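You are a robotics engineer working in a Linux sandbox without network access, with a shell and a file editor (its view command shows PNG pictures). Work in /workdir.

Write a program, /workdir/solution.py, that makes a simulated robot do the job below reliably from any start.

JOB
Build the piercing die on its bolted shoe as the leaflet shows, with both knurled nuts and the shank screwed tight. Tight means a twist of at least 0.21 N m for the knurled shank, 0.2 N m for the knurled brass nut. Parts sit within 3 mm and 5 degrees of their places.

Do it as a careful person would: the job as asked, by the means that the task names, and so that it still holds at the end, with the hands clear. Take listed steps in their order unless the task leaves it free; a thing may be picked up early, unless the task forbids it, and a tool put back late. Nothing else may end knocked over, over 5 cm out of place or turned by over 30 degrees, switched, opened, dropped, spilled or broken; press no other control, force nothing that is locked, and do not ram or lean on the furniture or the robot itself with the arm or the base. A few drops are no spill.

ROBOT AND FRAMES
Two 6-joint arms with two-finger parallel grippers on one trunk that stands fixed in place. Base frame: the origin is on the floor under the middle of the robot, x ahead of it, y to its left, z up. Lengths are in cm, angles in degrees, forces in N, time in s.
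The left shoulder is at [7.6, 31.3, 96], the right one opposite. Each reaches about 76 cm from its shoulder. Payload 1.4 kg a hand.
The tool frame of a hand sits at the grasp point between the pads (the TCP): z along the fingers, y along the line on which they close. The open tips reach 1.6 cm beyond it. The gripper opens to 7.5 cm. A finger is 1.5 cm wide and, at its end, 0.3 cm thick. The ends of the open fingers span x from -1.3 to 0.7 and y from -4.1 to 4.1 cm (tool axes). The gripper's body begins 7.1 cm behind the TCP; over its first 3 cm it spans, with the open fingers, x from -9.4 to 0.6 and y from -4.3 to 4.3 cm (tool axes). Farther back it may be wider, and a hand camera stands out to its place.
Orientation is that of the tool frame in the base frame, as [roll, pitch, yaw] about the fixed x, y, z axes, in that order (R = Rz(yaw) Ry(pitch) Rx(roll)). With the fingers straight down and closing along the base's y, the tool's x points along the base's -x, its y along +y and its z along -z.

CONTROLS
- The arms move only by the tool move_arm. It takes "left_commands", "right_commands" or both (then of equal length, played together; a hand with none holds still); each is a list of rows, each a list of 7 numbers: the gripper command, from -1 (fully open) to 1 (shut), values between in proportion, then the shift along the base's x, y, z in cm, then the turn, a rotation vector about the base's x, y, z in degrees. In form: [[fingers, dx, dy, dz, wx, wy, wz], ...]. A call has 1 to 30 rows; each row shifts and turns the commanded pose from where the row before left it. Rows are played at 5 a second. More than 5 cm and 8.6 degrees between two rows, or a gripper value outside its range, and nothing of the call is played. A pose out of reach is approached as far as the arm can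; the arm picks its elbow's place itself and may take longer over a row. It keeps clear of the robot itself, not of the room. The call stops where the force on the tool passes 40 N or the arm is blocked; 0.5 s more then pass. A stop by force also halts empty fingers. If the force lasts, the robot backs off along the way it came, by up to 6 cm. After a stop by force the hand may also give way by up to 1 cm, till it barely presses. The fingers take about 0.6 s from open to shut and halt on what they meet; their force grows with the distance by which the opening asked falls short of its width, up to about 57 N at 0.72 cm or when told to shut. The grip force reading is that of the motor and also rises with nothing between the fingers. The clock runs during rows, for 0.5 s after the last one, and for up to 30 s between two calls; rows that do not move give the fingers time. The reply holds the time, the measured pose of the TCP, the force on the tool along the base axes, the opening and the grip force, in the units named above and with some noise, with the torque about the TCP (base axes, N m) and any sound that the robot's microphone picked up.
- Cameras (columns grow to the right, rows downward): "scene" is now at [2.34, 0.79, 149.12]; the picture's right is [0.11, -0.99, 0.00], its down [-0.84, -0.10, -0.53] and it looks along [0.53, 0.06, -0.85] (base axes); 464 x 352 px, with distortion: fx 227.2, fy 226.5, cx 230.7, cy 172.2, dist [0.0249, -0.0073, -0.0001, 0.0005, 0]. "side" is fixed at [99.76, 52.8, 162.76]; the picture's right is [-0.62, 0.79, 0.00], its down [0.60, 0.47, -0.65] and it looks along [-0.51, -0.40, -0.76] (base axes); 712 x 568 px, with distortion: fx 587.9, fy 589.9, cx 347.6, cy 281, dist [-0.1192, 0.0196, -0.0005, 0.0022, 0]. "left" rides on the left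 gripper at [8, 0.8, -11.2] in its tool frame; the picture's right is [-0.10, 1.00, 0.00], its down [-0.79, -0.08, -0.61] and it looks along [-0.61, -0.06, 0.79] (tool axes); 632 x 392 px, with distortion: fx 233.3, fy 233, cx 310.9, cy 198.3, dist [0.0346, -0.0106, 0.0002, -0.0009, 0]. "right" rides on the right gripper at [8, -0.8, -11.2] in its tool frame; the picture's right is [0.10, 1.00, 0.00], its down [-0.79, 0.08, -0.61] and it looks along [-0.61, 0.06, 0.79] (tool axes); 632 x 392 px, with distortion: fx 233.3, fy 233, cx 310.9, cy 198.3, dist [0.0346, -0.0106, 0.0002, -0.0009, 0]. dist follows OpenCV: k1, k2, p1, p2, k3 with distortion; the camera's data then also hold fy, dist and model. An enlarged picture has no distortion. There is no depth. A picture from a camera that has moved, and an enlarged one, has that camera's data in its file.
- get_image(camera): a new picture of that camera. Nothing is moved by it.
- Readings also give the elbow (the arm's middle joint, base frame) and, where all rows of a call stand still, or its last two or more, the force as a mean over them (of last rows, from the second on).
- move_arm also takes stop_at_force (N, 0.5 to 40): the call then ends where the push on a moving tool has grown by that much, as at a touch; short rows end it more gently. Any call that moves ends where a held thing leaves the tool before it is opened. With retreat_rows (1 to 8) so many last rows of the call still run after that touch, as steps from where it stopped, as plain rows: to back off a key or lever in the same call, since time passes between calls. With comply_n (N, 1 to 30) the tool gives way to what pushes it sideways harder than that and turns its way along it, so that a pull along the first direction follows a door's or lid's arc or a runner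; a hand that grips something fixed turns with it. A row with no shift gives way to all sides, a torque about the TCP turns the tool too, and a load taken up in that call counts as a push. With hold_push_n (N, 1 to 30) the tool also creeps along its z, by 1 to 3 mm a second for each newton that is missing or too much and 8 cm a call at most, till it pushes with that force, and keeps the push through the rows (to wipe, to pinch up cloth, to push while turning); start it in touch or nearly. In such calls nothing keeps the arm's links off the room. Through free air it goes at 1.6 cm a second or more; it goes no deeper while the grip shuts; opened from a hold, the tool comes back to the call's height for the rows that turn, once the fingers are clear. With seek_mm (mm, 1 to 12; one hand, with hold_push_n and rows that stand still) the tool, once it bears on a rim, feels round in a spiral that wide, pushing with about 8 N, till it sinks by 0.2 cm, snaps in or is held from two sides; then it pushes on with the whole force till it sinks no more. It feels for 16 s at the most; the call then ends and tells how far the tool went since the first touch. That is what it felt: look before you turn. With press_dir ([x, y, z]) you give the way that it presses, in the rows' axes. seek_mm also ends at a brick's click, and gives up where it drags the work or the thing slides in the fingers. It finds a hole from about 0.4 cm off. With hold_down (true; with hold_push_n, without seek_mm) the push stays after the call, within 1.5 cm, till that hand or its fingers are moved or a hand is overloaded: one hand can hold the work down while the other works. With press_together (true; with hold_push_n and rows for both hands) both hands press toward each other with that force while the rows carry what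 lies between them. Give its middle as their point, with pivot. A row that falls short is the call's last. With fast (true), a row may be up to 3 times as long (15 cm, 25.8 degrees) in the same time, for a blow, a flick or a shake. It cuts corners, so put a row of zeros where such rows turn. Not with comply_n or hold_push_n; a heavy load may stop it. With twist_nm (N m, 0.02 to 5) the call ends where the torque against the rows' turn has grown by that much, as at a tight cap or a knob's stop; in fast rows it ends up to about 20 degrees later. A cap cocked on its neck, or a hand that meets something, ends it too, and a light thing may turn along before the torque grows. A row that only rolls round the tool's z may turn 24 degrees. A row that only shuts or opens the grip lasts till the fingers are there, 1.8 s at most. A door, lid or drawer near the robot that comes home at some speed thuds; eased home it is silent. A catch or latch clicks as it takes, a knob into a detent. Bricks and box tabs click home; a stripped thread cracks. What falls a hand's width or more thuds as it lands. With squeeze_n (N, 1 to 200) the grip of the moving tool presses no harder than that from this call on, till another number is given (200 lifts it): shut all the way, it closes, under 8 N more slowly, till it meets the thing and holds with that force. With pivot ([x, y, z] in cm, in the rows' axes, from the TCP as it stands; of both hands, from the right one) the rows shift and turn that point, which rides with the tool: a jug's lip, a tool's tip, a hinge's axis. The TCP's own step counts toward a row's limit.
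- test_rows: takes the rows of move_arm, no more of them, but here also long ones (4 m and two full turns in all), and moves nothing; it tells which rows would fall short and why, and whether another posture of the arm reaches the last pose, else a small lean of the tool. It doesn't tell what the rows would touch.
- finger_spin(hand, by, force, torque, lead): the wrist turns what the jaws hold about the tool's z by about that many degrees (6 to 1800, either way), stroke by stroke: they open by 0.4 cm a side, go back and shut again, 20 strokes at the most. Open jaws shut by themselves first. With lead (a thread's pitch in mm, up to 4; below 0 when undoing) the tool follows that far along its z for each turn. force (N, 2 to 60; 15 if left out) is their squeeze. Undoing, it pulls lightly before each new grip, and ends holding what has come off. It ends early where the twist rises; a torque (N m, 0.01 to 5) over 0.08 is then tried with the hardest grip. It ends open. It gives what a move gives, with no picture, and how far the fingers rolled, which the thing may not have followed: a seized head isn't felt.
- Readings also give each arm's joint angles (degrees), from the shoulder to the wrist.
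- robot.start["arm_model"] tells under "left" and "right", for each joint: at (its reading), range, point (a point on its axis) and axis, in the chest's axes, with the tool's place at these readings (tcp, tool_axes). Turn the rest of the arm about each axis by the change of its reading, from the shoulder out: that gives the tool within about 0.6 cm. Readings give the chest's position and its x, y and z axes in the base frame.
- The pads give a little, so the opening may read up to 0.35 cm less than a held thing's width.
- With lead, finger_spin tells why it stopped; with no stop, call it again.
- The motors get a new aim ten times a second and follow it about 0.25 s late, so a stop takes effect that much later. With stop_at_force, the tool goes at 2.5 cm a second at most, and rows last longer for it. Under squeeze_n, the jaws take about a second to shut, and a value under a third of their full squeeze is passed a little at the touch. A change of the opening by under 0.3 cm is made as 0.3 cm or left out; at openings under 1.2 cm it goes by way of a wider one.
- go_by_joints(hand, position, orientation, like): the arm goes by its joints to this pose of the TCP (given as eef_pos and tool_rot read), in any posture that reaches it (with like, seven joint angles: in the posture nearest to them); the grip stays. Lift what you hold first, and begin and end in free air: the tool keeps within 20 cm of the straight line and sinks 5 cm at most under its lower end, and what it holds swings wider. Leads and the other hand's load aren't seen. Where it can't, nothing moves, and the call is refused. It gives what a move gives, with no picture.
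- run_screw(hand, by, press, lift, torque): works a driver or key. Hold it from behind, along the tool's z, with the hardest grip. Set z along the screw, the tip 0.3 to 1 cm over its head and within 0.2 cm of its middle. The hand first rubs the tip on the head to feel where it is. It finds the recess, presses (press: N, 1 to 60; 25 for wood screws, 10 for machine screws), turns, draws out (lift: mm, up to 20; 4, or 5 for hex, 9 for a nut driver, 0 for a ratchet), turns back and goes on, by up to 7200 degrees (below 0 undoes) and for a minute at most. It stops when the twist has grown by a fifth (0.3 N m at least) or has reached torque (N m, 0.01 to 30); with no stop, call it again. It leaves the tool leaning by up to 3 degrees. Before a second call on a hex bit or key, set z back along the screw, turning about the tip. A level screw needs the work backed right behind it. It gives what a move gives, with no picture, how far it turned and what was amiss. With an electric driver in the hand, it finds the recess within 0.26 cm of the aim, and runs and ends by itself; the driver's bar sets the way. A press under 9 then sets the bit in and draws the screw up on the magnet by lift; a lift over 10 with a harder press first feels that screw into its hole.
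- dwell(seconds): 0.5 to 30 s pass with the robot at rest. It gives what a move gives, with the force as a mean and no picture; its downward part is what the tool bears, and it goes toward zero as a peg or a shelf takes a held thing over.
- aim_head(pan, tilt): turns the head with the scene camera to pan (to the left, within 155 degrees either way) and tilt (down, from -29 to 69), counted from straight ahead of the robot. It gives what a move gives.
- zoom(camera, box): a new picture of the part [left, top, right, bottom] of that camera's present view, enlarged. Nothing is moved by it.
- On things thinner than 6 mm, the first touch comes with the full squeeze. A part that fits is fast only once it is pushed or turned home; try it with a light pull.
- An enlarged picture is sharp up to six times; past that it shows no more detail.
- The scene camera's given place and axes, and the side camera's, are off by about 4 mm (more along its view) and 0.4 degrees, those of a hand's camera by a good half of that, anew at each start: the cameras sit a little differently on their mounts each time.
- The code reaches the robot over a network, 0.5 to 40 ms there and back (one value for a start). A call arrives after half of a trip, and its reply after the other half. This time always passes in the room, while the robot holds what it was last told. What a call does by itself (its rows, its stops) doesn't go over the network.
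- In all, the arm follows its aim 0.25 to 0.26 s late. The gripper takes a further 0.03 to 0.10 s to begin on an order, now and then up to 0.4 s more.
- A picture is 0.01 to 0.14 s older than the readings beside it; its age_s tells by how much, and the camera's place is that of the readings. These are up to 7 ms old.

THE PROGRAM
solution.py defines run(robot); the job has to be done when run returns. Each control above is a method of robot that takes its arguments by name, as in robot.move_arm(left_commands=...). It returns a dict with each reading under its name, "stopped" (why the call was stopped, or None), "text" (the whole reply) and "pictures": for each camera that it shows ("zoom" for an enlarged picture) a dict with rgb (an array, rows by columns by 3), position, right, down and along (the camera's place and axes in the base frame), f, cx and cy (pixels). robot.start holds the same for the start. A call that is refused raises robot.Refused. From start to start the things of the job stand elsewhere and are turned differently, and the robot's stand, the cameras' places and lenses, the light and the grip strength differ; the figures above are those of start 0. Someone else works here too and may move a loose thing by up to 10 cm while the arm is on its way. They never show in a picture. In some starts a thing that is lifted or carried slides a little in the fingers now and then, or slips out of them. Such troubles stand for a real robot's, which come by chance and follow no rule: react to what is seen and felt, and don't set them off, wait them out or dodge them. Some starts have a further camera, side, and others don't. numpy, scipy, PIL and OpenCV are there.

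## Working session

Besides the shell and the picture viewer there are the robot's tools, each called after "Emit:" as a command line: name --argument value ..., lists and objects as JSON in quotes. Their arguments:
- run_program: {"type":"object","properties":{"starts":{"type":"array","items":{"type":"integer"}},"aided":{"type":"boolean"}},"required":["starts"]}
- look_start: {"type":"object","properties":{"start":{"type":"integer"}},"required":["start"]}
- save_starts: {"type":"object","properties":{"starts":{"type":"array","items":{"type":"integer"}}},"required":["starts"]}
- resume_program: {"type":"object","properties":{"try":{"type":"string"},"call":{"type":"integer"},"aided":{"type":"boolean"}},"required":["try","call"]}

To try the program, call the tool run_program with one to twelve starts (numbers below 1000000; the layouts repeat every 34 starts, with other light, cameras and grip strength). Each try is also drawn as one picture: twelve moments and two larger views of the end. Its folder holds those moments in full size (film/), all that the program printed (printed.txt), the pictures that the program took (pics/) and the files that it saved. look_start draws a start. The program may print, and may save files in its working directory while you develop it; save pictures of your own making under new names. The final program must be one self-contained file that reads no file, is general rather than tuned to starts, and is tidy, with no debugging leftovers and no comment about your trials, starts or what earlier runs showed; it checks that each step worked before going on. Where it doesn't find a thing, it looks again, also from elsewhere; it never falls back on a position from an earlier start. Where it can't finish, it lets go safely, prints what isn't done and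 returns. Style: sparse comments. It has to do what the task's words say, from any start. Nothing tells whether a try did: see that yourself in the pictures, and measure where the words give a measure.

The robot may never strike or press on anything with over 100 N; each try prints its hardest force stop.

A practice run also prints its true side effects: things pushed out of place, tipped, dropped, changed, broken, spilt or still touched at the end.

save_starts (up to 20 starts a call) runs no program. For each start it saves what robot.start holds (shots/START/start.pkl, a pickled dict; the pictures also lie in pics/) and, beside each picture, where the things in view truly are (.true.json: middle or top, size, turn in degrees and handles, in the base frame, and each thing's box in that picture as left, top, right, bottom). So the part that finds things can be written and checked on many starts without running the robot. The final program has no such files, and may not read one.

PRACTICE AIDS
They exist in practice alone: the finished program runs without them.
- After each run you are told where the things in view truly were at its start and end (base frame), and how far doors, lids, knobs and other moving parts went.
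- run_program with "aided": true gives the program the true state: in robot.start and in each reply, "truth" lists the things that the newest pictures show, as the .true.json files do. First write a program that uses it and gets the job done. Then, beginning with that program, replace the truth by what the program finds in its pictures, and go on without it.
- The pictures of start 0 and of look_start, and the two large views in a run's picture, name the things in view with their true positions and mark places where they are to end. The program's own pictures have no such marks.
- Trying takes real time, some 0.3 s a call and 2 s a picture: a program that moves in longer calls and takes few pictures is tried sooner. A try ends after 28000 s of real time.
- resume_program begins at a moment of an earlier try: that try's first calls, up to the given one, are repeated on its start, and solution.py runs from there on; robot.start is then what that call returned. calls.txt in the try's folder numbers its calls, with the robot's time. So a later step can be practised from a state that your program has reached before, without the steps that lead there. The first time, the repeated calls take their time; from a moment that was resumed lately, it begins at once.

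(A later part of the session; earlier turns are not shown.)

```bash
cd /workdir; ls; wc -l src/*.py
```

```text
pics
runs
shots
solution.py
src
start0
tools
   306 src/a_geom.py
    79 src/b_parts.py
   248 src/c_fit.py
   271 src/d_find.py
    75 src/dev_main.py
   293 src/e_arm.py
    19 src/exp1.py
    52 src/exp2.py
    54 src/exp3.py
    33 src/exp4.py
   317 src/f_plan.py
   268 src/g_job.py
   324 src/h_job.py
    68 src/kin0.py
    41 src/x_exp.py
    41 src/x_ik.py
    15 src/x_try.py
  2504 total
```

```bash
cd /workdir; cat src/a_geom.py src/b_parts.py
```

```text
from collections import namedtuple
from contextlib import suppress
from functools import cached_property, lru_cache

import cv2
import numpy as np
from scipy.linalg import block_diag
from scipy.spatial.transform import Rotation

X, Y, Z = np.eye(3)
TABLE = 74.0


# ---------------------------------------------------------------- frames

def turn(vec):
    return cv2.Rodrigues(np.radians(np.asarray(vec, float)))[0]


def turn_of(R):
    return Rotation.from_matrix(R).as_rotvec(degrees=True)


def frame(p=(0, 0, 0), R=None):
    T = np.eye(4)
    T[:3, 3] = p
    if R is not None:
        T[:3, :3] = R
    return T


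def hinge(axis, degrees):
    """Frames turned about x, y or z (0, 1, 2) by an angle or an array of them."""
    a, i, j = np.radians(degrees), (axis + 1) % 3, (axis + 2) % 3
    T = np.tile(np.eye(4), np.shape(a) + (1, 1))
    T[..., i, i] = T[..., j, j] = np.cos(a)
    T[..., j, i], T[..., i, j] = np.sin(a), -np.sin(a)
    return T


def inv(T):
    return np.linalg.inv(T)


def apply(T, P):
    return np.asarray(P) @ T[:3, :3].T + T[:3, 3]


def flat(x, y, z, yaw=0.0):
    return frame((x, y, z), turn(Z * yaw))


def shifted(T, d):
    return frame(d) @ T


def nudged(T, d, about):
    """T shifted by d[:3] and turned by d[3:] about a point."""
    R = turn(d[3:])
    return frame(about + R @ (T[:3, 3] - about) + d[:3], R @ T[:3, :3])


def difference(A, B, point=np.zeros(3)):
    """The shift of a point of a frame, and the turn, that lead from pose A to pose B."""
    return np.r_[apply(B, point) - apply(A, point), turn_of(B[:3, :3] @ A[:3, :3].T)]


def heading(v):
    return np.degrees(np.arctan2(v[1], v[0]))


def angle(a, b):
    return np.degrees(np.arctan2(norm(np.cross(a, b)), np.dot(a, b)))


def norm(v):
    return np.linalg.norm(v, axis=-1)


def unit(v):
    return v / (norm(v)[..., None] + 1e-12)


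def wrap(a, period=360.0):
    return (a + period / 2) % period - period / 2


def swing(a, b):
    """The smallest turn that takes direction a to direction b."""
    return turn(unit(np.cross(a, b)) * angle(a, b))


# ---------------------------------------------------------------- solids

def segment(a, b, step):
    a, b = np.asarray(a, float), np.asarray(b, float)
    n = max(2, int(norm(b - a) / step))
    return a + np.outer((np.arange(n) + .5) / n, b - a), np.tile(unit(b - a), (n, 1))


def circle(x, y, z, r, step):
    n = max(12, int(2 * np.pi * r / step))
    a = (np.arange(n) + .5) * 2 * np.pi / n
    return np.c_[x + r * np.cos(a), y + r * np.sin(a), np.full(n, z)], np.c_[-np.sin(a), np.cos(a), np.zeros(n)]


class Round:
    """A turned solid along z, given by (z, radius) corners of its outside and of its bore."""

    def __init__(self, outside, bore=(), x=0.0, y=0.0, rims=None):
        self.outside, self.bore = np.array(outside, float), np.array(bore, float)
        self.x, self.y = x, y
        self.rims = list(outside) + list(bore) if rims is None else rims
        r = self.outside[:, 1].max()
        self.low = np.array([x - r, y - r, self.outside[0, 0]])
        self.high = np.array([x + r, y + r, self.outside[-1, 0]])

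    def distance(self, P):
        r, z = np.hypot(P[..., 0] - self.x, P[..., 1] - self.y), P[..., 2]
        out = r - np.interp(z, *self.outside.T)
        if len(self.bore):
            out = np.maximum(out, np.interp(z, *self.bore.T) - r)
        up = np.maximum(self.low[2] - z, z - self.high[2])
        return np.where((out > 0) & (up > 0), np.hypot(out, up), np.maximum(out, up))

    def edges(self, eye, step):
        found = [circle(self.x, self.y, z, r, step) for z, r in self.rims]
        dx, dy = eye[0] - self.x, eye[1] - self.y
        for (z0, r), (z1, r1) in zip(self.outside, self.outside[1:]):
            if abs(r - r1) < 1e-6 and z1 - z0 > .25 and np.hypot(dx, dy) > 1.2 * r:
                for side in (1, -1):
                    a = np.arctan2(dy, dx) + side * np.arccos(r / np.hypot(dx, dy))
                    x, y = self.x + r * np.cos(a), self.y + r * np.sin(a)
                    found.append(segment((x, y, z0), (x, y, z1), step))
        return found


class Slab:
    """A box with upright holes, given as (x, radius), along its middle line."""

    def __init__(self, length, width, z0, z1, holes=(), x=0.0):
        self.low = np.array([x - length / 2, -width / 2, z0])
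        self.high = np.array([x + length / 2, width / 2, z1])
        self.holes = holes

    def distance(self, P):
        d = np.maximum(self.low - P, P - self.high)
        out = norm(np.maximum(d, 0)) + np.minimum(d.max(-1), 0)
        for x, r in self.holes:
            out = np.maximum(out, r - np.hypot(P[..., 0] - x, P[..., 1]))
        return out

    def edges(self, eye, step):
        (x0, y0, z0), (x1, y1, z1) = self.low, self.high
        ring = [(x0, y0), (x1, y0), (x1, y1), (x0, y1)]
        found = []
        for a, b in zip(ring, ring[1:] + ring[:1]):
            found += [segment((*a, z), (*b, z), 1.5 * step) for z in (z0, z1)]
            found.append(segment((*a, z0), (*a, z1), 1.5 * step))
        return found + [circle(x, 0, z1, r, step) for x, r in self.holes]


def crosses(solid, A, B, margin, samples=24):
    """Which of the lines from the points A to the point B pass through a solid."""
    D = B - A
    D = np.where(np.abs(D) < 1e-9, 1e-9, D)
    t0, t1 = (solid.low - max(margin, 0) - A) / D, (solid.high + max(margin, 0) - A) / D
    near, far = np.maximum(np.minimum(t0, t1).max(1), 0), np.minimum(np.maximum(t0, t1).min(1), 1)
    hit = far > near
    if hit.any():
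        t = near[hit, None] + (far - near)[hit, None] * ((np.arange(samples) + .5) / samples) ** 1.5
        hit[hit] = solid.distance(A[hit, None] + t[..., None] * D[hit, None]).min(1) < margin
    return hit


class Finger:
    """One finger in the tool frame: a wedge whose inner face lies half the opening from the middle."""

    def __init__(self, side, opening):
        self.side, self.half = side, opening / 2
        ys = side * self.half, side * (self.half + 3.2)
        self.low, self.high = np.array([-9.6, min(ys), -7.3]), np.array([.65, max(ys), 1.6])

    @staticmethod
    def back(z):
        return np.interp(z, (-5.6, -4.2, 1.6), (-9.6, -5.9, -.6))

    @staticmethod
    def thickness(z):
        return np.interp(z, (-6, -1.3, 1.6), (3.1, .76, .22))

    def distance(self, P):
        x, u, z = P[..., 0], self.side * P[..., 1] - self.half, P[..., 2]
        return np.max([x - .65, .74 * (self.back(z) - x), -u, .92 * (u - self.thickness(z)), z - 1.6, -7.3 - z], 0)


class Lines:
    """Edges without a body."""

    def __init__(self, lines):
        self.lines = np.array(lines)
        self.low, self.high = self.lines.min((0, 1)), self.lines.max((0, 1))

    def distance(self, P):
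        return np.ones(P.shape[:-1])

    def edges(self, eye, step):
        return [segment(a, b, step) for a, b in self.lines]


class Shape:
    def __init__(self, name, solids, tint=None, grip=None, weight=0.0):
        self.name, self.solids, self.tint, self.grip, self.weight = name, solids, tint, grip, weight
        self.low = np.min([s.low for s in solids], 0)
        self.high = np.max([s.high for s in solids], 0)
        self.middle, self.radius = (self.low + self.high) / 2, norm(self.high - self.low) / 2
        self.round = len(solids) == 1 and isinstance(solids[0], Round)

    def distance(self, P):
        return np.min([s.distance(P) for s in self.solids], 0)

    @cached_property
    def filling(self):
        axes = (np.linspace(a, b, int((b - a) / .15) + 2) for a, b in zip(self.low, self.high))
        P = np.stack(np.meshgrid(*axes), -1).reshape(-1, 3)
        return P[self.distance(P) < .03]

    @cached_property
    def centre(self):
        return self.filling.mean(0)

    @cached_property
    def skin(self):
        return np.random.default_rng(0).permutation(self.filling[self.distance(self.filling) > -.12])

    @cached_property
    def lying(self):
        """The pose in which a turned part rests on its side, top end toward x."""
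        corners = self.solids[0].outside - (self.centre[2], 0)
        leans = np.radians(np.arange(-25, 25.1, .5))
        heights = (np.outer(np.cos(leans), corners[:, 1]) + np.outer(np.sin(leans), corners[:, 0])).max(1)
        R = turn(Y * (90 + np.degrees(leans[heights.argmin()])))
        return frame(Z * heights.min() - R @ Z * self.centre[2], R)


def leeway(shift, turns, R=np.eye(3)):
    """Covariance of a pose from its spreads along (cm) and about (degrees) the axes R."""
    A = np.kron(np.eye(2), R) * np.maximum(np.r_[shift * np.ones(3), turns * np.ones(3)], 1e-3)
    return A @ A.T


class Body:
    """A shape at a pose. Once loosened, a fit may move it about its pivot, and its riders with it."""

    def __init__(self, shape, pose, riders=()):
        self.shape, self.pose, self.riders = shape, pose, riders
        self.give = self.expected = self.pivot = self.spread = None

    def loosen(self, give, pivot=None):
        self.give, self.expected = give, self.pose
        self.pivot = self.shape.middle if pivot is None else pivot
        return self

    def move_to(self, pose):
        move, self.pose = pose @ inv(self.pose), pose
        for rider in self.riders:
            rider.pose = move @ rider.pose
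            if getattr(rider, 'expected', None) is not None:
                rider.expected = move @ rider.expected

    @property
    def name(self):
        return self.shape.name

    @property
    def position(self):
        return self.pose[:3, 3]

    @property
    def axis(self):
        return self.pose[:3, 2]

    @property
    def middle(self):
        return apply(self.pose, self.shape.middle)

    def points(self, count=None):
        return apply(self.pose, self.shape.skin[:count])

    def distance(self, P):
        return self.shape.distance(apply(inv(self.pose), P))

    def edges(self, eye, step):
        eye = apply(inv(self.pose), eye)
        P, D = (np.vstack(v) for v in zip(*(e for s in self.shape.solids for e in s.edges(eye, step))))
        seen = ~np.any([crosses(s, P, eye, -.015) for s in self.shape.solids], 0)
        return P[seen], D[seen]

    def hides(self, P, eye, margin):
        way = unit(P - eye)
        near = norm(np.cross(self.middle - eye, way)) < self.shape.radius + .2
        if near.any():
            back = inv(self.pose)
            P, eye = apply(back, P[near]), apply(back, eye)
            near[near] = np.any([crosses(s, P, eye, margin) for s in self.shape.solids], 0)
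        return near


# ---------------------------------------------------------------- the kit

def tube(radius, height, bore, bevel=0.0, sink=0.0):
    return Round(bevelled(radius, 0, height, bevel), bevelled(bore, 0, height, -sink))


def bevelled(radius, z0, z1, bevel):
    ends = [(z0, radius - bevel), (z0 + abs(bevel), radius), (z1 - abs(bevel), radius), (z1, radius - bevel)]
    return ends if bevel else ends[1:3]


def pairs(*holes):
    return [(side * x, r) for x, r in holes for side in (1, -1)]


def stud(x, radius, z0, z1):
    top = [(z1 - .11, radius), (z1, radius - .11)]
    return Round([(z0, radius)] + top, x=x, rims=top)


# Where a part is held: its width there, the stretch of its axis with that width, and the height of the finger tips;
# and where it is pressed: the opening of the fingers, and the height of the face that their tips bear on.
Grip = namedtuple('Grip', 'width low high tip straddle face')

SHOE = Shape('shoe', [Slab(22, 8.38, 0, 2.39, pairs((8.5, .815)))]
             + [Slab(2.6, 5.95, 0, .85, x=x) for x in (12.3, -12.3)]
             + [stud(x, .39, 2.39, 7.39) for x in (4, -4)]
             + [Round([(.85, .72), (1.4, .72)], x=x, y=y, rims=[(1.4, .62)]) for x in (12.35, -12.35) for y in (1.6, -1.6)], 'grey')
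RACK_HOLES = [(-8.6, .91), (-3.6, .91), (.9, .5), (4.9, .5), (8.7, .38)]
RACK = Shape('rack', [Slab(21.9, 4.8, 0, 2.83, RACK_HOLES)], 'beech')
LEAFLET = Shape('leaflet', [Slab(42, .5, 0, 31)], 'grey')

BLOCK = Shape('block', [Slab(10.4, 4.6, 0, 1.6, pairs((4, .435), (1.6, .822)) + [(0, .325)])],
              'grey', Grip(4.6, 0, 1.6, .3, 2.6, 1.6), 5.2)
STRIPPER = Shape('stripper', [Slab(10.4, 4.6, 0, .8, pairs((4, .44), (1.6, .48)))], 'gold', Grip(4.6, 0, .8, .15, 2.6, .8), 2)
HOLDER = Shape('holder', [Slab(21.6, 4.6, 0, 1.4, pairs((8.5, 1.24), (1.6, .425))), stud(0, .5, 1.4, 4.4)],
               'red', Grip(1, 1.4, 4.3, 1.8, 2.6, 1.4), 6)
BUTTON = Shape('button', [tube(.8, 1.6, .433, .104)], 'grey', Grip(1.6, .1, 1.5, .85, 0, 1.6))
PIN = Shape('pin', [Round([(0, .22), (.085, .305), (1.2, .305), (1.21, .6), (1.946, .6), (2.1, .446)])],
            'grey', Grip(1.2, 1.2, 1.95, 1.2, 0, 2.1))
SPACER = Shape('spacer', [tube(1.1, 1, .433, .05, .05)], 'green', Grip(2.2, 0, 1, .2, 1.5, 1))
NUT = Shape('nut', [tube(1.192, 1.2, .432, 0, .083)], 'gold', Grip(2.4, 0, 1.2, .3, 1.6, 1.2))
PILLAR = Shape('pillar', [Round(bevelled(.8, 0, 10.8, .16))], 'grey', Grip(1.6, .15, 10.65, 8.2, 0, 10.8), 1.7)
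SPRING = Shape('spring', [tube(1.595, 5.2, .911)], 'blue', Grip(3.2, 0, 5.2, 3, 2.4, 5.2), 1)
BUSH = Shape('bush', [Round(bevelled(1.7, 0, .8, .05) + [(.81, 1.2), (2.257, 1.2), (2.4, 1.057)], bevelled(.836, 0, 2.4, -.05))],
             'gold', Grip(2.4, .8, 2.25, 1.25, 2.8, .8), .7)
PUNCH = Shape('punch', [Round([(0, .4), (4.59, .4), (4.6, .65), (5.24, .65), (5.3, .59)])], 'grey', Grip(1.3, 4.6, 5.25, 4.6, 0, 5.3))
DISC = Shape('disc', [tube(2.6, .8, .528)], 'grey', Grip(5.2, 0, .8, .15, 2.6, .8), 1.3)
SHANK = Shape('shank', [Round([(0, 1.52), (1.19, 1.52), (1.2, 1.21), (4.17, 1.21), (4.37, 1.01)], [(0, .55), (1.6, .55), (1.61, -2)],
                              rims=[(0, 1.52), (0, .55), (1.19, 1.52), (1.2, 1.21), (4.17, 1.21), (4.37, 1.01)])],
              'grey', Grip(2.4, 1.2, 4.15, 2, 0, 4.37), 1.6)

# Colours as (log red/green, log green/blue) against the table's wood, and how far they may stray.
TINTS = dict(red=(.9, -.13, .45), gold=(.15, .85, .55), green=(-.75, .13, .4), blue=(-.5, -.8, .3),
             grey=(-.2, -.36, .26), beech=(.11, .05, .07), wood=(0, 0, .1))

REVERSIBLE = (BUTTON, SPACER, NUT, PILLAR, SPRING, DISC)
UNSTEADY = (PIN, PILLAR, PUNCH)
THREADED = (NUT, SHANK)

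# Where each part goes on the shoe: its x and z there, the part that guides it in, the level at which that begins,
# and how far above its seat the fingers have to let it go.
Seat = namedtuple('Seat', 'shape x z guide entry drop')
SEATS = [Seat(shape, x, *rest) for shape, xs, *rest in (
    (BLOCK, (0,), 2.39, SHOE, 7.39, 0),
    (BUTTON, (-1.6, 1.6), 2.39, BLOCK, 3.99, .9),
    (PIN, (0,), 2.79, BLOCK, 3.99, .2),
    (SPACER, (-4, 4), 3.99, SHOE, 7.39, 0),
    (STRIPPER, (0,), 4.99, SHOE, 7.39, 0),
    (NUT, (-4, 4), 5.79, SHOE, 7.39, .8),
    (PILLAR, (-8.5, 8.5), .4, SHOE, 2.39, 0),
    (SPRING, (-8.5, 8.5), 2.39, PILLAR, 11.2, 0),
    (BUSH, (-8.5, 8.5), 7.59, PILLAR, 11.2, 0),
    (HOLDER, (0,), 8.39, BUSH, 9.99, 0),
    (PUNCH, (-1.6, 1.6), 5.19, HOLDER, 9.79, .2),
    (DISC, (0,), 10.49, HOLDER, 12.79, 0),
    (SHANK, (0,), 11.29, HOLDER, 12.79, .8)) for x in xs]
```

```bash
cd /workdir; cat src/e_arm.py
```

```text
# ---------------------------------------------------------------- the arms

# Joints: azimuth, shoulder, elbow, wrist pitch, wrist yaw, roll.
LIMITS = np.array([[-140, -84, 22, -86, -86, -116], [140, 114, 171, 86, 86, 116]], float)
OVERRUN = np.array([4, 2, 6, 1.5, 1.5, 1.5])
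PLAY = np.array([.28, 1.15, .42, .45, .5, .42])
LASH = np.array([.16, 0, 0, 0, .09, .05])
FLEX = np.array([.05, .07, .02, 0, 0, 0])
SCATTER = np.array([.08, .2, .25, .15, .12, .12])
STIFFNESS = np.array([80, 80, 80, 10, 10, 10])
DOWN = frame(R=np.diag([-1., 1, -1]))
TOOL = frame((-4.4, 0, -16.63)) @ DOWN
UPPER, FORE = 26.4, np.array([24.5, 0, 6])
WIDEST, TIP = 7.5, 1.6
FINGER_RIMS = Shape('fingers', [Lines([[(x, side * (WIDEST / 2 + y), z) for x, y, z in line] for side in (1, -1) for line in (
    ((.65, .353, 1.1), (.65, .719, -1)), ((.65, .973, -1.7), (.65, 2.014, -4.2)), ((-1.6, .031, .5), (-4.35, .221, -2.5)))])])


class Trouble(Exception):
    """A step did not work out."""


def base_of(side):
    return np.array([6., 30 * side, 96])


def forward(side, q):
    a, s, e, w, v, r = np.moveaxis(q, -1, 0)
    return (frame(base_of(side)) @ hinge(2, a) @ frame(2 * X) @ hinge(1, s) @ frame(UPPER * Z) @ hinge(1, e - 90)
            @ frame(FORE) @ hinge(1, w - 90) @ frame(-7.4 * Z) @ hinge(0, v) @ hinge(2, r) @ TOOL)


def inverse(side, T):
    """Joint angles for tool poses; the elbow is straight for those out of reach."""
    W = T @ inv(TOOL)
    x, y, z = np.moveaxis(W[..., :3, 3] - base_of(side), -1, 0)
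    a = np.arctan2(y, x)
    M = hinge(2, -np.degrees(a)) @ W
    pitch = np.arctan2(M[..., 0, 2], M[..., 2, 2])
    x, z, fore = np.hypot(x, y) - 2 + 7.4 * np.sin(pitch), z + 7.4 * np.cos(pitch), norm(FORE)
    bend = np.arccos(np.clip((x * x + z * z - UPPER ** 2 - fore ** 2) / (2 * UPPER * fore), -1, 1))
    s = np.arctan2(x, z) - np.arctan2(fore * np.sin(bend), UPPER + fore * np.cos(bend))
    e = bend + np.arctan2(FORE[2], FORE[0])
    return np.degrees(np.stack([a, s, e, pitch - s - e + np.pi, -np.arcsin(np.clip(M[..., 1, 2], -1, 1)),
                                np.arctan2(M[..., 1, 0], M[..., 1, 1])], -1))


def slack(q):
    return np.minimum(q - LIMITS[0], LIMITS[1] - q).min(-1)


def jacobian(side, q, point=np.zeros(3)):
    T = forward(side, q + .01 * np.eye(7, 6))
    return np.array([difference(T[6], moved, point) for moved in T[:6]]).T / .01


def eased(rows):
    """Shares of a way after each of about so many rows, starting and ending gently."""
    steps = np.ones(int(np.ceil(rows)) + (rows > 1))
    steps[[0, -1]] = .5
    return np.cumsum(steps) / steps.sum()


def hand_shape(opening):
    return Shape('hand', [Finger(1, opening), Finger(-1, opening), Slab(10.4, max(8.8, opening + 6), -8.8, -6.1, x=-4.4)])


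class Arm:
    """One arm, with estimates of its joints' play, of how its readings err, and of the pose of what it holds."""

    def __init__(self, robot, name):
        self.robot, self.name, self.side = robot, name, 1 if name == 'left' else -1
        self.home = np.array([82. * self.side, 0, 100, 80, 0, 0])
        # The error: offsets of the six joints, a shift of the base, and a shift and turn that hold only nearby.
        self.error = np.zeros(15)
        self.nearby = leeway(.35, .45)
        self.doubt = block_diag(np.eye(6) * 1.5 ** 2, np.diag([1, 1, .1]), self.nearby)
        self.held = self.in_hand = self.q = self.command = self.lag = None
        self.fingers, self.load, self.gears = -1.0, 0.0, np.zeros(6)
        # A joint comes to rest at its command plus its bias and sag, short by its play.
        self.bias, self.play = np.zeros(6), PLAY.copy()
        self.joint_doubt = np.array([np.diag([0, (.15 * play) ** 2]) for play in PLAY])
        self.read(robot.start)
        self.lens = View(robot.start['pictures'][name])
        self.lens.pose = self.mount = inv(forward(self.side, self.motors)) @ self.lens.pose

    def read(self, reply):
        R = Rotation.from_euler('xyz', reply[self.name + '_tool_rot'], degrees=True).as_matrix()
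        self.motors = inverse(self.side, frame(reply[self.name + '_eef_pos'], R))
        if self.command is None or reply.get('stopped') or 'out of reach' in reply.get('text', ''):
            self.command = self.motors
            self.joint_doubt[:, 0, 0] += 1
        self.gears = np.clip(self.gears, self.motors - LASH, self.motors + LASH)
        q = self.gears - FLEX * np.clip(self.command - self.motors, -5, 5)
        if self.q is not None:
            moved = difference(forward(self.side, self.q), forward(self.side, q))
            keep = np.r_[np.ones(9), np.full(6, np.exp(-norm(moved[:3]) / 60 - norm(moved[3:]) / 150))]
            self.error *= keep
            self.doubt *= np.outer(keep, keep)
            self.doubt[9:, 9:] += self.nearby * (1 - keep[-1] ** 2)
        self.q, self.opening, self.reply = q, reply[self.name + '_gripper_width'], reply
        self.bring_along()

    def bring_along(self):
        if self.held:
            self.held.pose = self.pose @ self.in_hand

    def pose_at(self, q):
        T = forward(self.side, q + self.error[:6])
        T[..., :3, 3] += self.error[6:9] + self.error[9:12]
        T[..., :3, :3] = turn(self.error[12:]) @ T[..., :3, :3]
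        return T

    def joints_for(self, T):
        T = shifted(T, -self.error[6:9] - self.error[9:12])
        T[..., :3, :3] = turn(-self.error[12:]) @ T[..., :3, :3]
        return inverse(self.side, T) - self.error[:6]

    @property
    def pose(self):
        return self.pose_at(self.q)

    @property
    def parked(self):
        return abs(self.q - self.home).max() < 8

    # ------------------------------------------------------------ seeing

    def error_map(self):
        return np.c_[jacobian(self.side, self.q + self.error[:6]), np.eye(6, 3), np.eye(6)]

    def hand(self, *views):
        """The hand as a body that a fit may move, and with it its views and what it holds."""
        H = self.error_map()
        hand = Body(hand_shape(self.opening), self.pose, [*views, *filter(None, [self.held])])
        return hand.loosen(H @ self.doubt @ H.T + leeway(.05, .1), np.zeros(3))

    def learn(self, hand):
        gain = self.doubt @ self.error_map().T @ np.linalg.inv(hand.give)
        self.error += gain @ offset(hand)
        self.doubt -= gain @ (hand.give - hand.spread) @ gain.T
        self.error[9:] += difference(self.pose, hand.pose)
        self.bring_along()

    def picture(self, points, margin):
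        """An enlarged view that takes in some points and a margin (cm) around them."""
        points = apply(inv(self.pose), points)
        uv, pad = self.lens.project(points), margin * self.lens.f / norm(points - self.lens.eye)[:, None]
        low, high = (np.clip(v, 0, self.lens.size) for v in ((uv - pad).min(0), (uv + pad).max(0)))
        size = self.lens.size * np.clip(((high - low) / self.lens.size).max(), 1 / 6, .9)
        corner = np.clip((low + high - size) / 2, 0, self.lens.size - size)
        view = View(self.robot.zoom(camera=self.name, box=np.r_[corner, corner + size].round(1).tolist())['pictures']['zoom'])
        view.pose = self.pose @ self.mount
        return view

    def find_fingers(self):
        """Measures where the camera sits, from the outline of the open fingers."""
        view = self.picture(apply(self.pose, FINGER_RIMS.solids[0].lines.reshape(-1, 3)), .6)
        fingers = Body(FINGER_RIMS, self.pose).loosen(leeway(.25, 0))
        if lock_on(view, [fingers]) < .55:
            return False
        refine([view], [fingers], (), (2, 1.5))
        self.lens.pose = self.mount = shifted(self.mount, -apply(inv(self.pose), fingers.position))
        return True

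    # ------------------------------------------------------------ moving

    def rows_to(self, command, fast=False):
        command = np.clip(command, LIMITS[0] - OVERRUN, LIMITS[1] + OVERRUN)
        d, self.command = difference(forward(self.side, self.command), forward(self.side, command)), command
        parts = int(max(norm(d[:3]) / 4.9, norm(d[3:]) / 8.5) / (3 if fast else 1)) + 1
        return [[self.fingers, *(d / parts).tolist()]] * parts

    def send(self, rows, fast=False):
        for k in range(0, len(rows), 30):
            self.read(self.robot.move_arm(**{self.name + '_commands': rows[k:k + 30]}, fast=fast))
            if self.held and self.opening < .25:
                name, self.held, self.load = self.held.name, None, 0.0
                raise Trouble(f'the {name} slipped out of the fingers')
            if self.reply['stopped']:
                return False
        return True

    def sag(self, q):
        if not self.load:
            return np.zeros(6)
        rise = jacobian(self.side, q, apply(self.in_hand, self.held.shape.centre))[2] / 100
        return -np.degrees(np.degrees(rise) * self.load / STIFFNESS)

    def follow(self, path, touching=False, opening=None, fast=False):
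        """Leads the joints along a path, each aimed ahead by its play, after the fingers if an opening is given."""
        rows, start, last, rest, way = [], self.q, self.q, self.motors, np.zeros(6)
        if opening is not None:
            rows = self.finger_rows(opening)
        for q in path:
            going = abs(q - last) > .3 * SCATTER
            way, last = np.where(going, np.sign(q - last), way), np.where(going, q, last)
            lead = self.play * way - self.bias - self.sag(q)
            self.gears = np.where(going, q + FLEX * lead, self.gears)
            rest = np.where(going, self.gears + LASH * way, rest)
            rows += self.rows_to(rest + lead, fast)
        self.gears = self.gears - 2 * LASH * way * (abs(last - start) > 1)
        expected = self.command - lead
        if not self.send(rows, fast):
            return False
        self.lag = expected - self.motors
        self.joint_doubt[:, 0, 0] += np.minimum(.02 + .01 * abs(self.q - start).max(), .3) ** 2
        for j in np.flatnonzero(way * (not touching and not fast)):
            h, P = np.array([1, -way[j]]), self.joint_doubt[j]
            gain = P @ h / (h @ P @ h + SCATTER[j] ** 2)
            self.bias[j] -= gain[0] * self.lag[j]
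            self.play[j] = np.clip(self.play[j] - gain[1] * self.lag[j], .4 * PLAY[j], 2 * PLAY[j])
            self.joint_doubt[j] = P - np.outer(gain, h @ P) + np.diag([0, .01 * PLAY[j]]) ** 2
        note('      move', way.astype(int), 'lag', self.lag, 'bias', self.bias, 'play', self.play)  # dev
        return True

    def bear(self, load):
        self.joint_doubt[:, 0, 0] += (.3 * self.sag(self.q)) ** 2
        self.load = load
        self.joint_doubt[:, 0, 0] += (.3 * self.sag(self.q)) ** 2

    def sweep(self, corners):
        """The path along straight lines in joint space."""
        path = []
        for a, b in zip(corners, corners[1:]):
            T = forward(self.side, np.linspace(a, b, 5))
            steps = np.array([difference(A, B) for A, B in zip(T, T[1:])])
            rows = 4 * max(norm(steps[:, :3]).max() / 4.3, norm(steps[:, 3:]).max() / 7.6)
            path += list(a + np.outer(eased(rows), b - a)) if rows > .01 else []
        return path or [corners[-1]]

    def line(self, goal, pace, point=np.zeros(3)):
        """The path that takes a point of the tool straight to where it is in the goal pose."""
        d, pivot = difference(self.pose, goal, point), apply(self.pose, point)
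        shares = eased(max(norm(d[:3]) / pace, norm(d[3:]) / 7, .5))
        path = self.joints_for(np.array([nudged(self.pose, d * share, pivot) for share in shares]))
        if slack(path[-1]) < -3.5:
            raise Trouble('out of reach')
        return path

    def glide(self, goal, pace=1.5, touching=False):
        return self.follow(self.line(goal, pace), touching)

    def trim(self, goal, weights, point=np.zeros(3), tries=3):
        """Corrects the pose with those joints that promise the least weighted miss, till that miss is below one."""
        for _ in range(tries):
            miss = weights @ difference(self.pose, goal, point)
            if norm(miss) < 1:
                break
            J = weights @ jacobian(self.side, self.q + self.error[:6], point)
            plans = []
            for code in range(64):
                used = J * (code >> np.arange(6) & 1)
                step = np.linalg.solve(used.T @ used + .05 * np.eye(6), used.T @ miss)
                plans.append((norm(miss - used @ step) ** 2 + .6 * np.sum((used * SCATTER) ** 2), code, step))
            _, code, step = min(plans)
            if not code:
                break
            if not self.follow(self.sweep([self.q, self.q + step])):
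                return False
        return True

    def shoulder_way(self, q, point):
        """How the shoulder turns, and how the pose changes at a point of the tool, for each cm that this point rises by it."""
        way = jacobian(self.side, q + self.error[:6], point)[:, 1]
        return np.eye(6)[1] / way[2], way / way[2]

    def dip(self, depth, point, touching=True):
        """Lowers a point of the tool by the shoulder alone, whose arc does not stray as a straight way does."""
        step = -depth * self.shoulder_way(self.q, point)[0]
        return self.follow(self.q + np.outer(eased(abs(depth) / .5), step), touching)

    def set_opening(self, opening):
        """The opening that the next move brings about."""
        self.fingers = float(np.clip(1 - 2 * opening / WIDEST, -1, 1))

    def finger_rows(self, opening):
        """Rows that take any strain off the joints, so that they do not creep, and then set the fingers."""
        rows = self.rows_to(self.motors - self.bias - self.sag(self.q))
        self.set_opening(opening)
        return rows + [[self.fingers] + [0.] * 6]

    def work_fingers(self, opening):
        self.send(self.finger_rows(opening))

    def twist(self, path, step, opening):
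        """Follows a path of so many degrees a step around an axis, and tells the torque (N m) that it ends with."""
        fast = len(path) > 8
        if not self.follow([*path[2:-2:5], path[-1]] if fast else path[1:], True, opening, fast):
            raise Trouble('the fingers came off the knurl')
        return np.radians(STIFFNESS * self.lag) @ (path[-1] - path[-2]) / step
```

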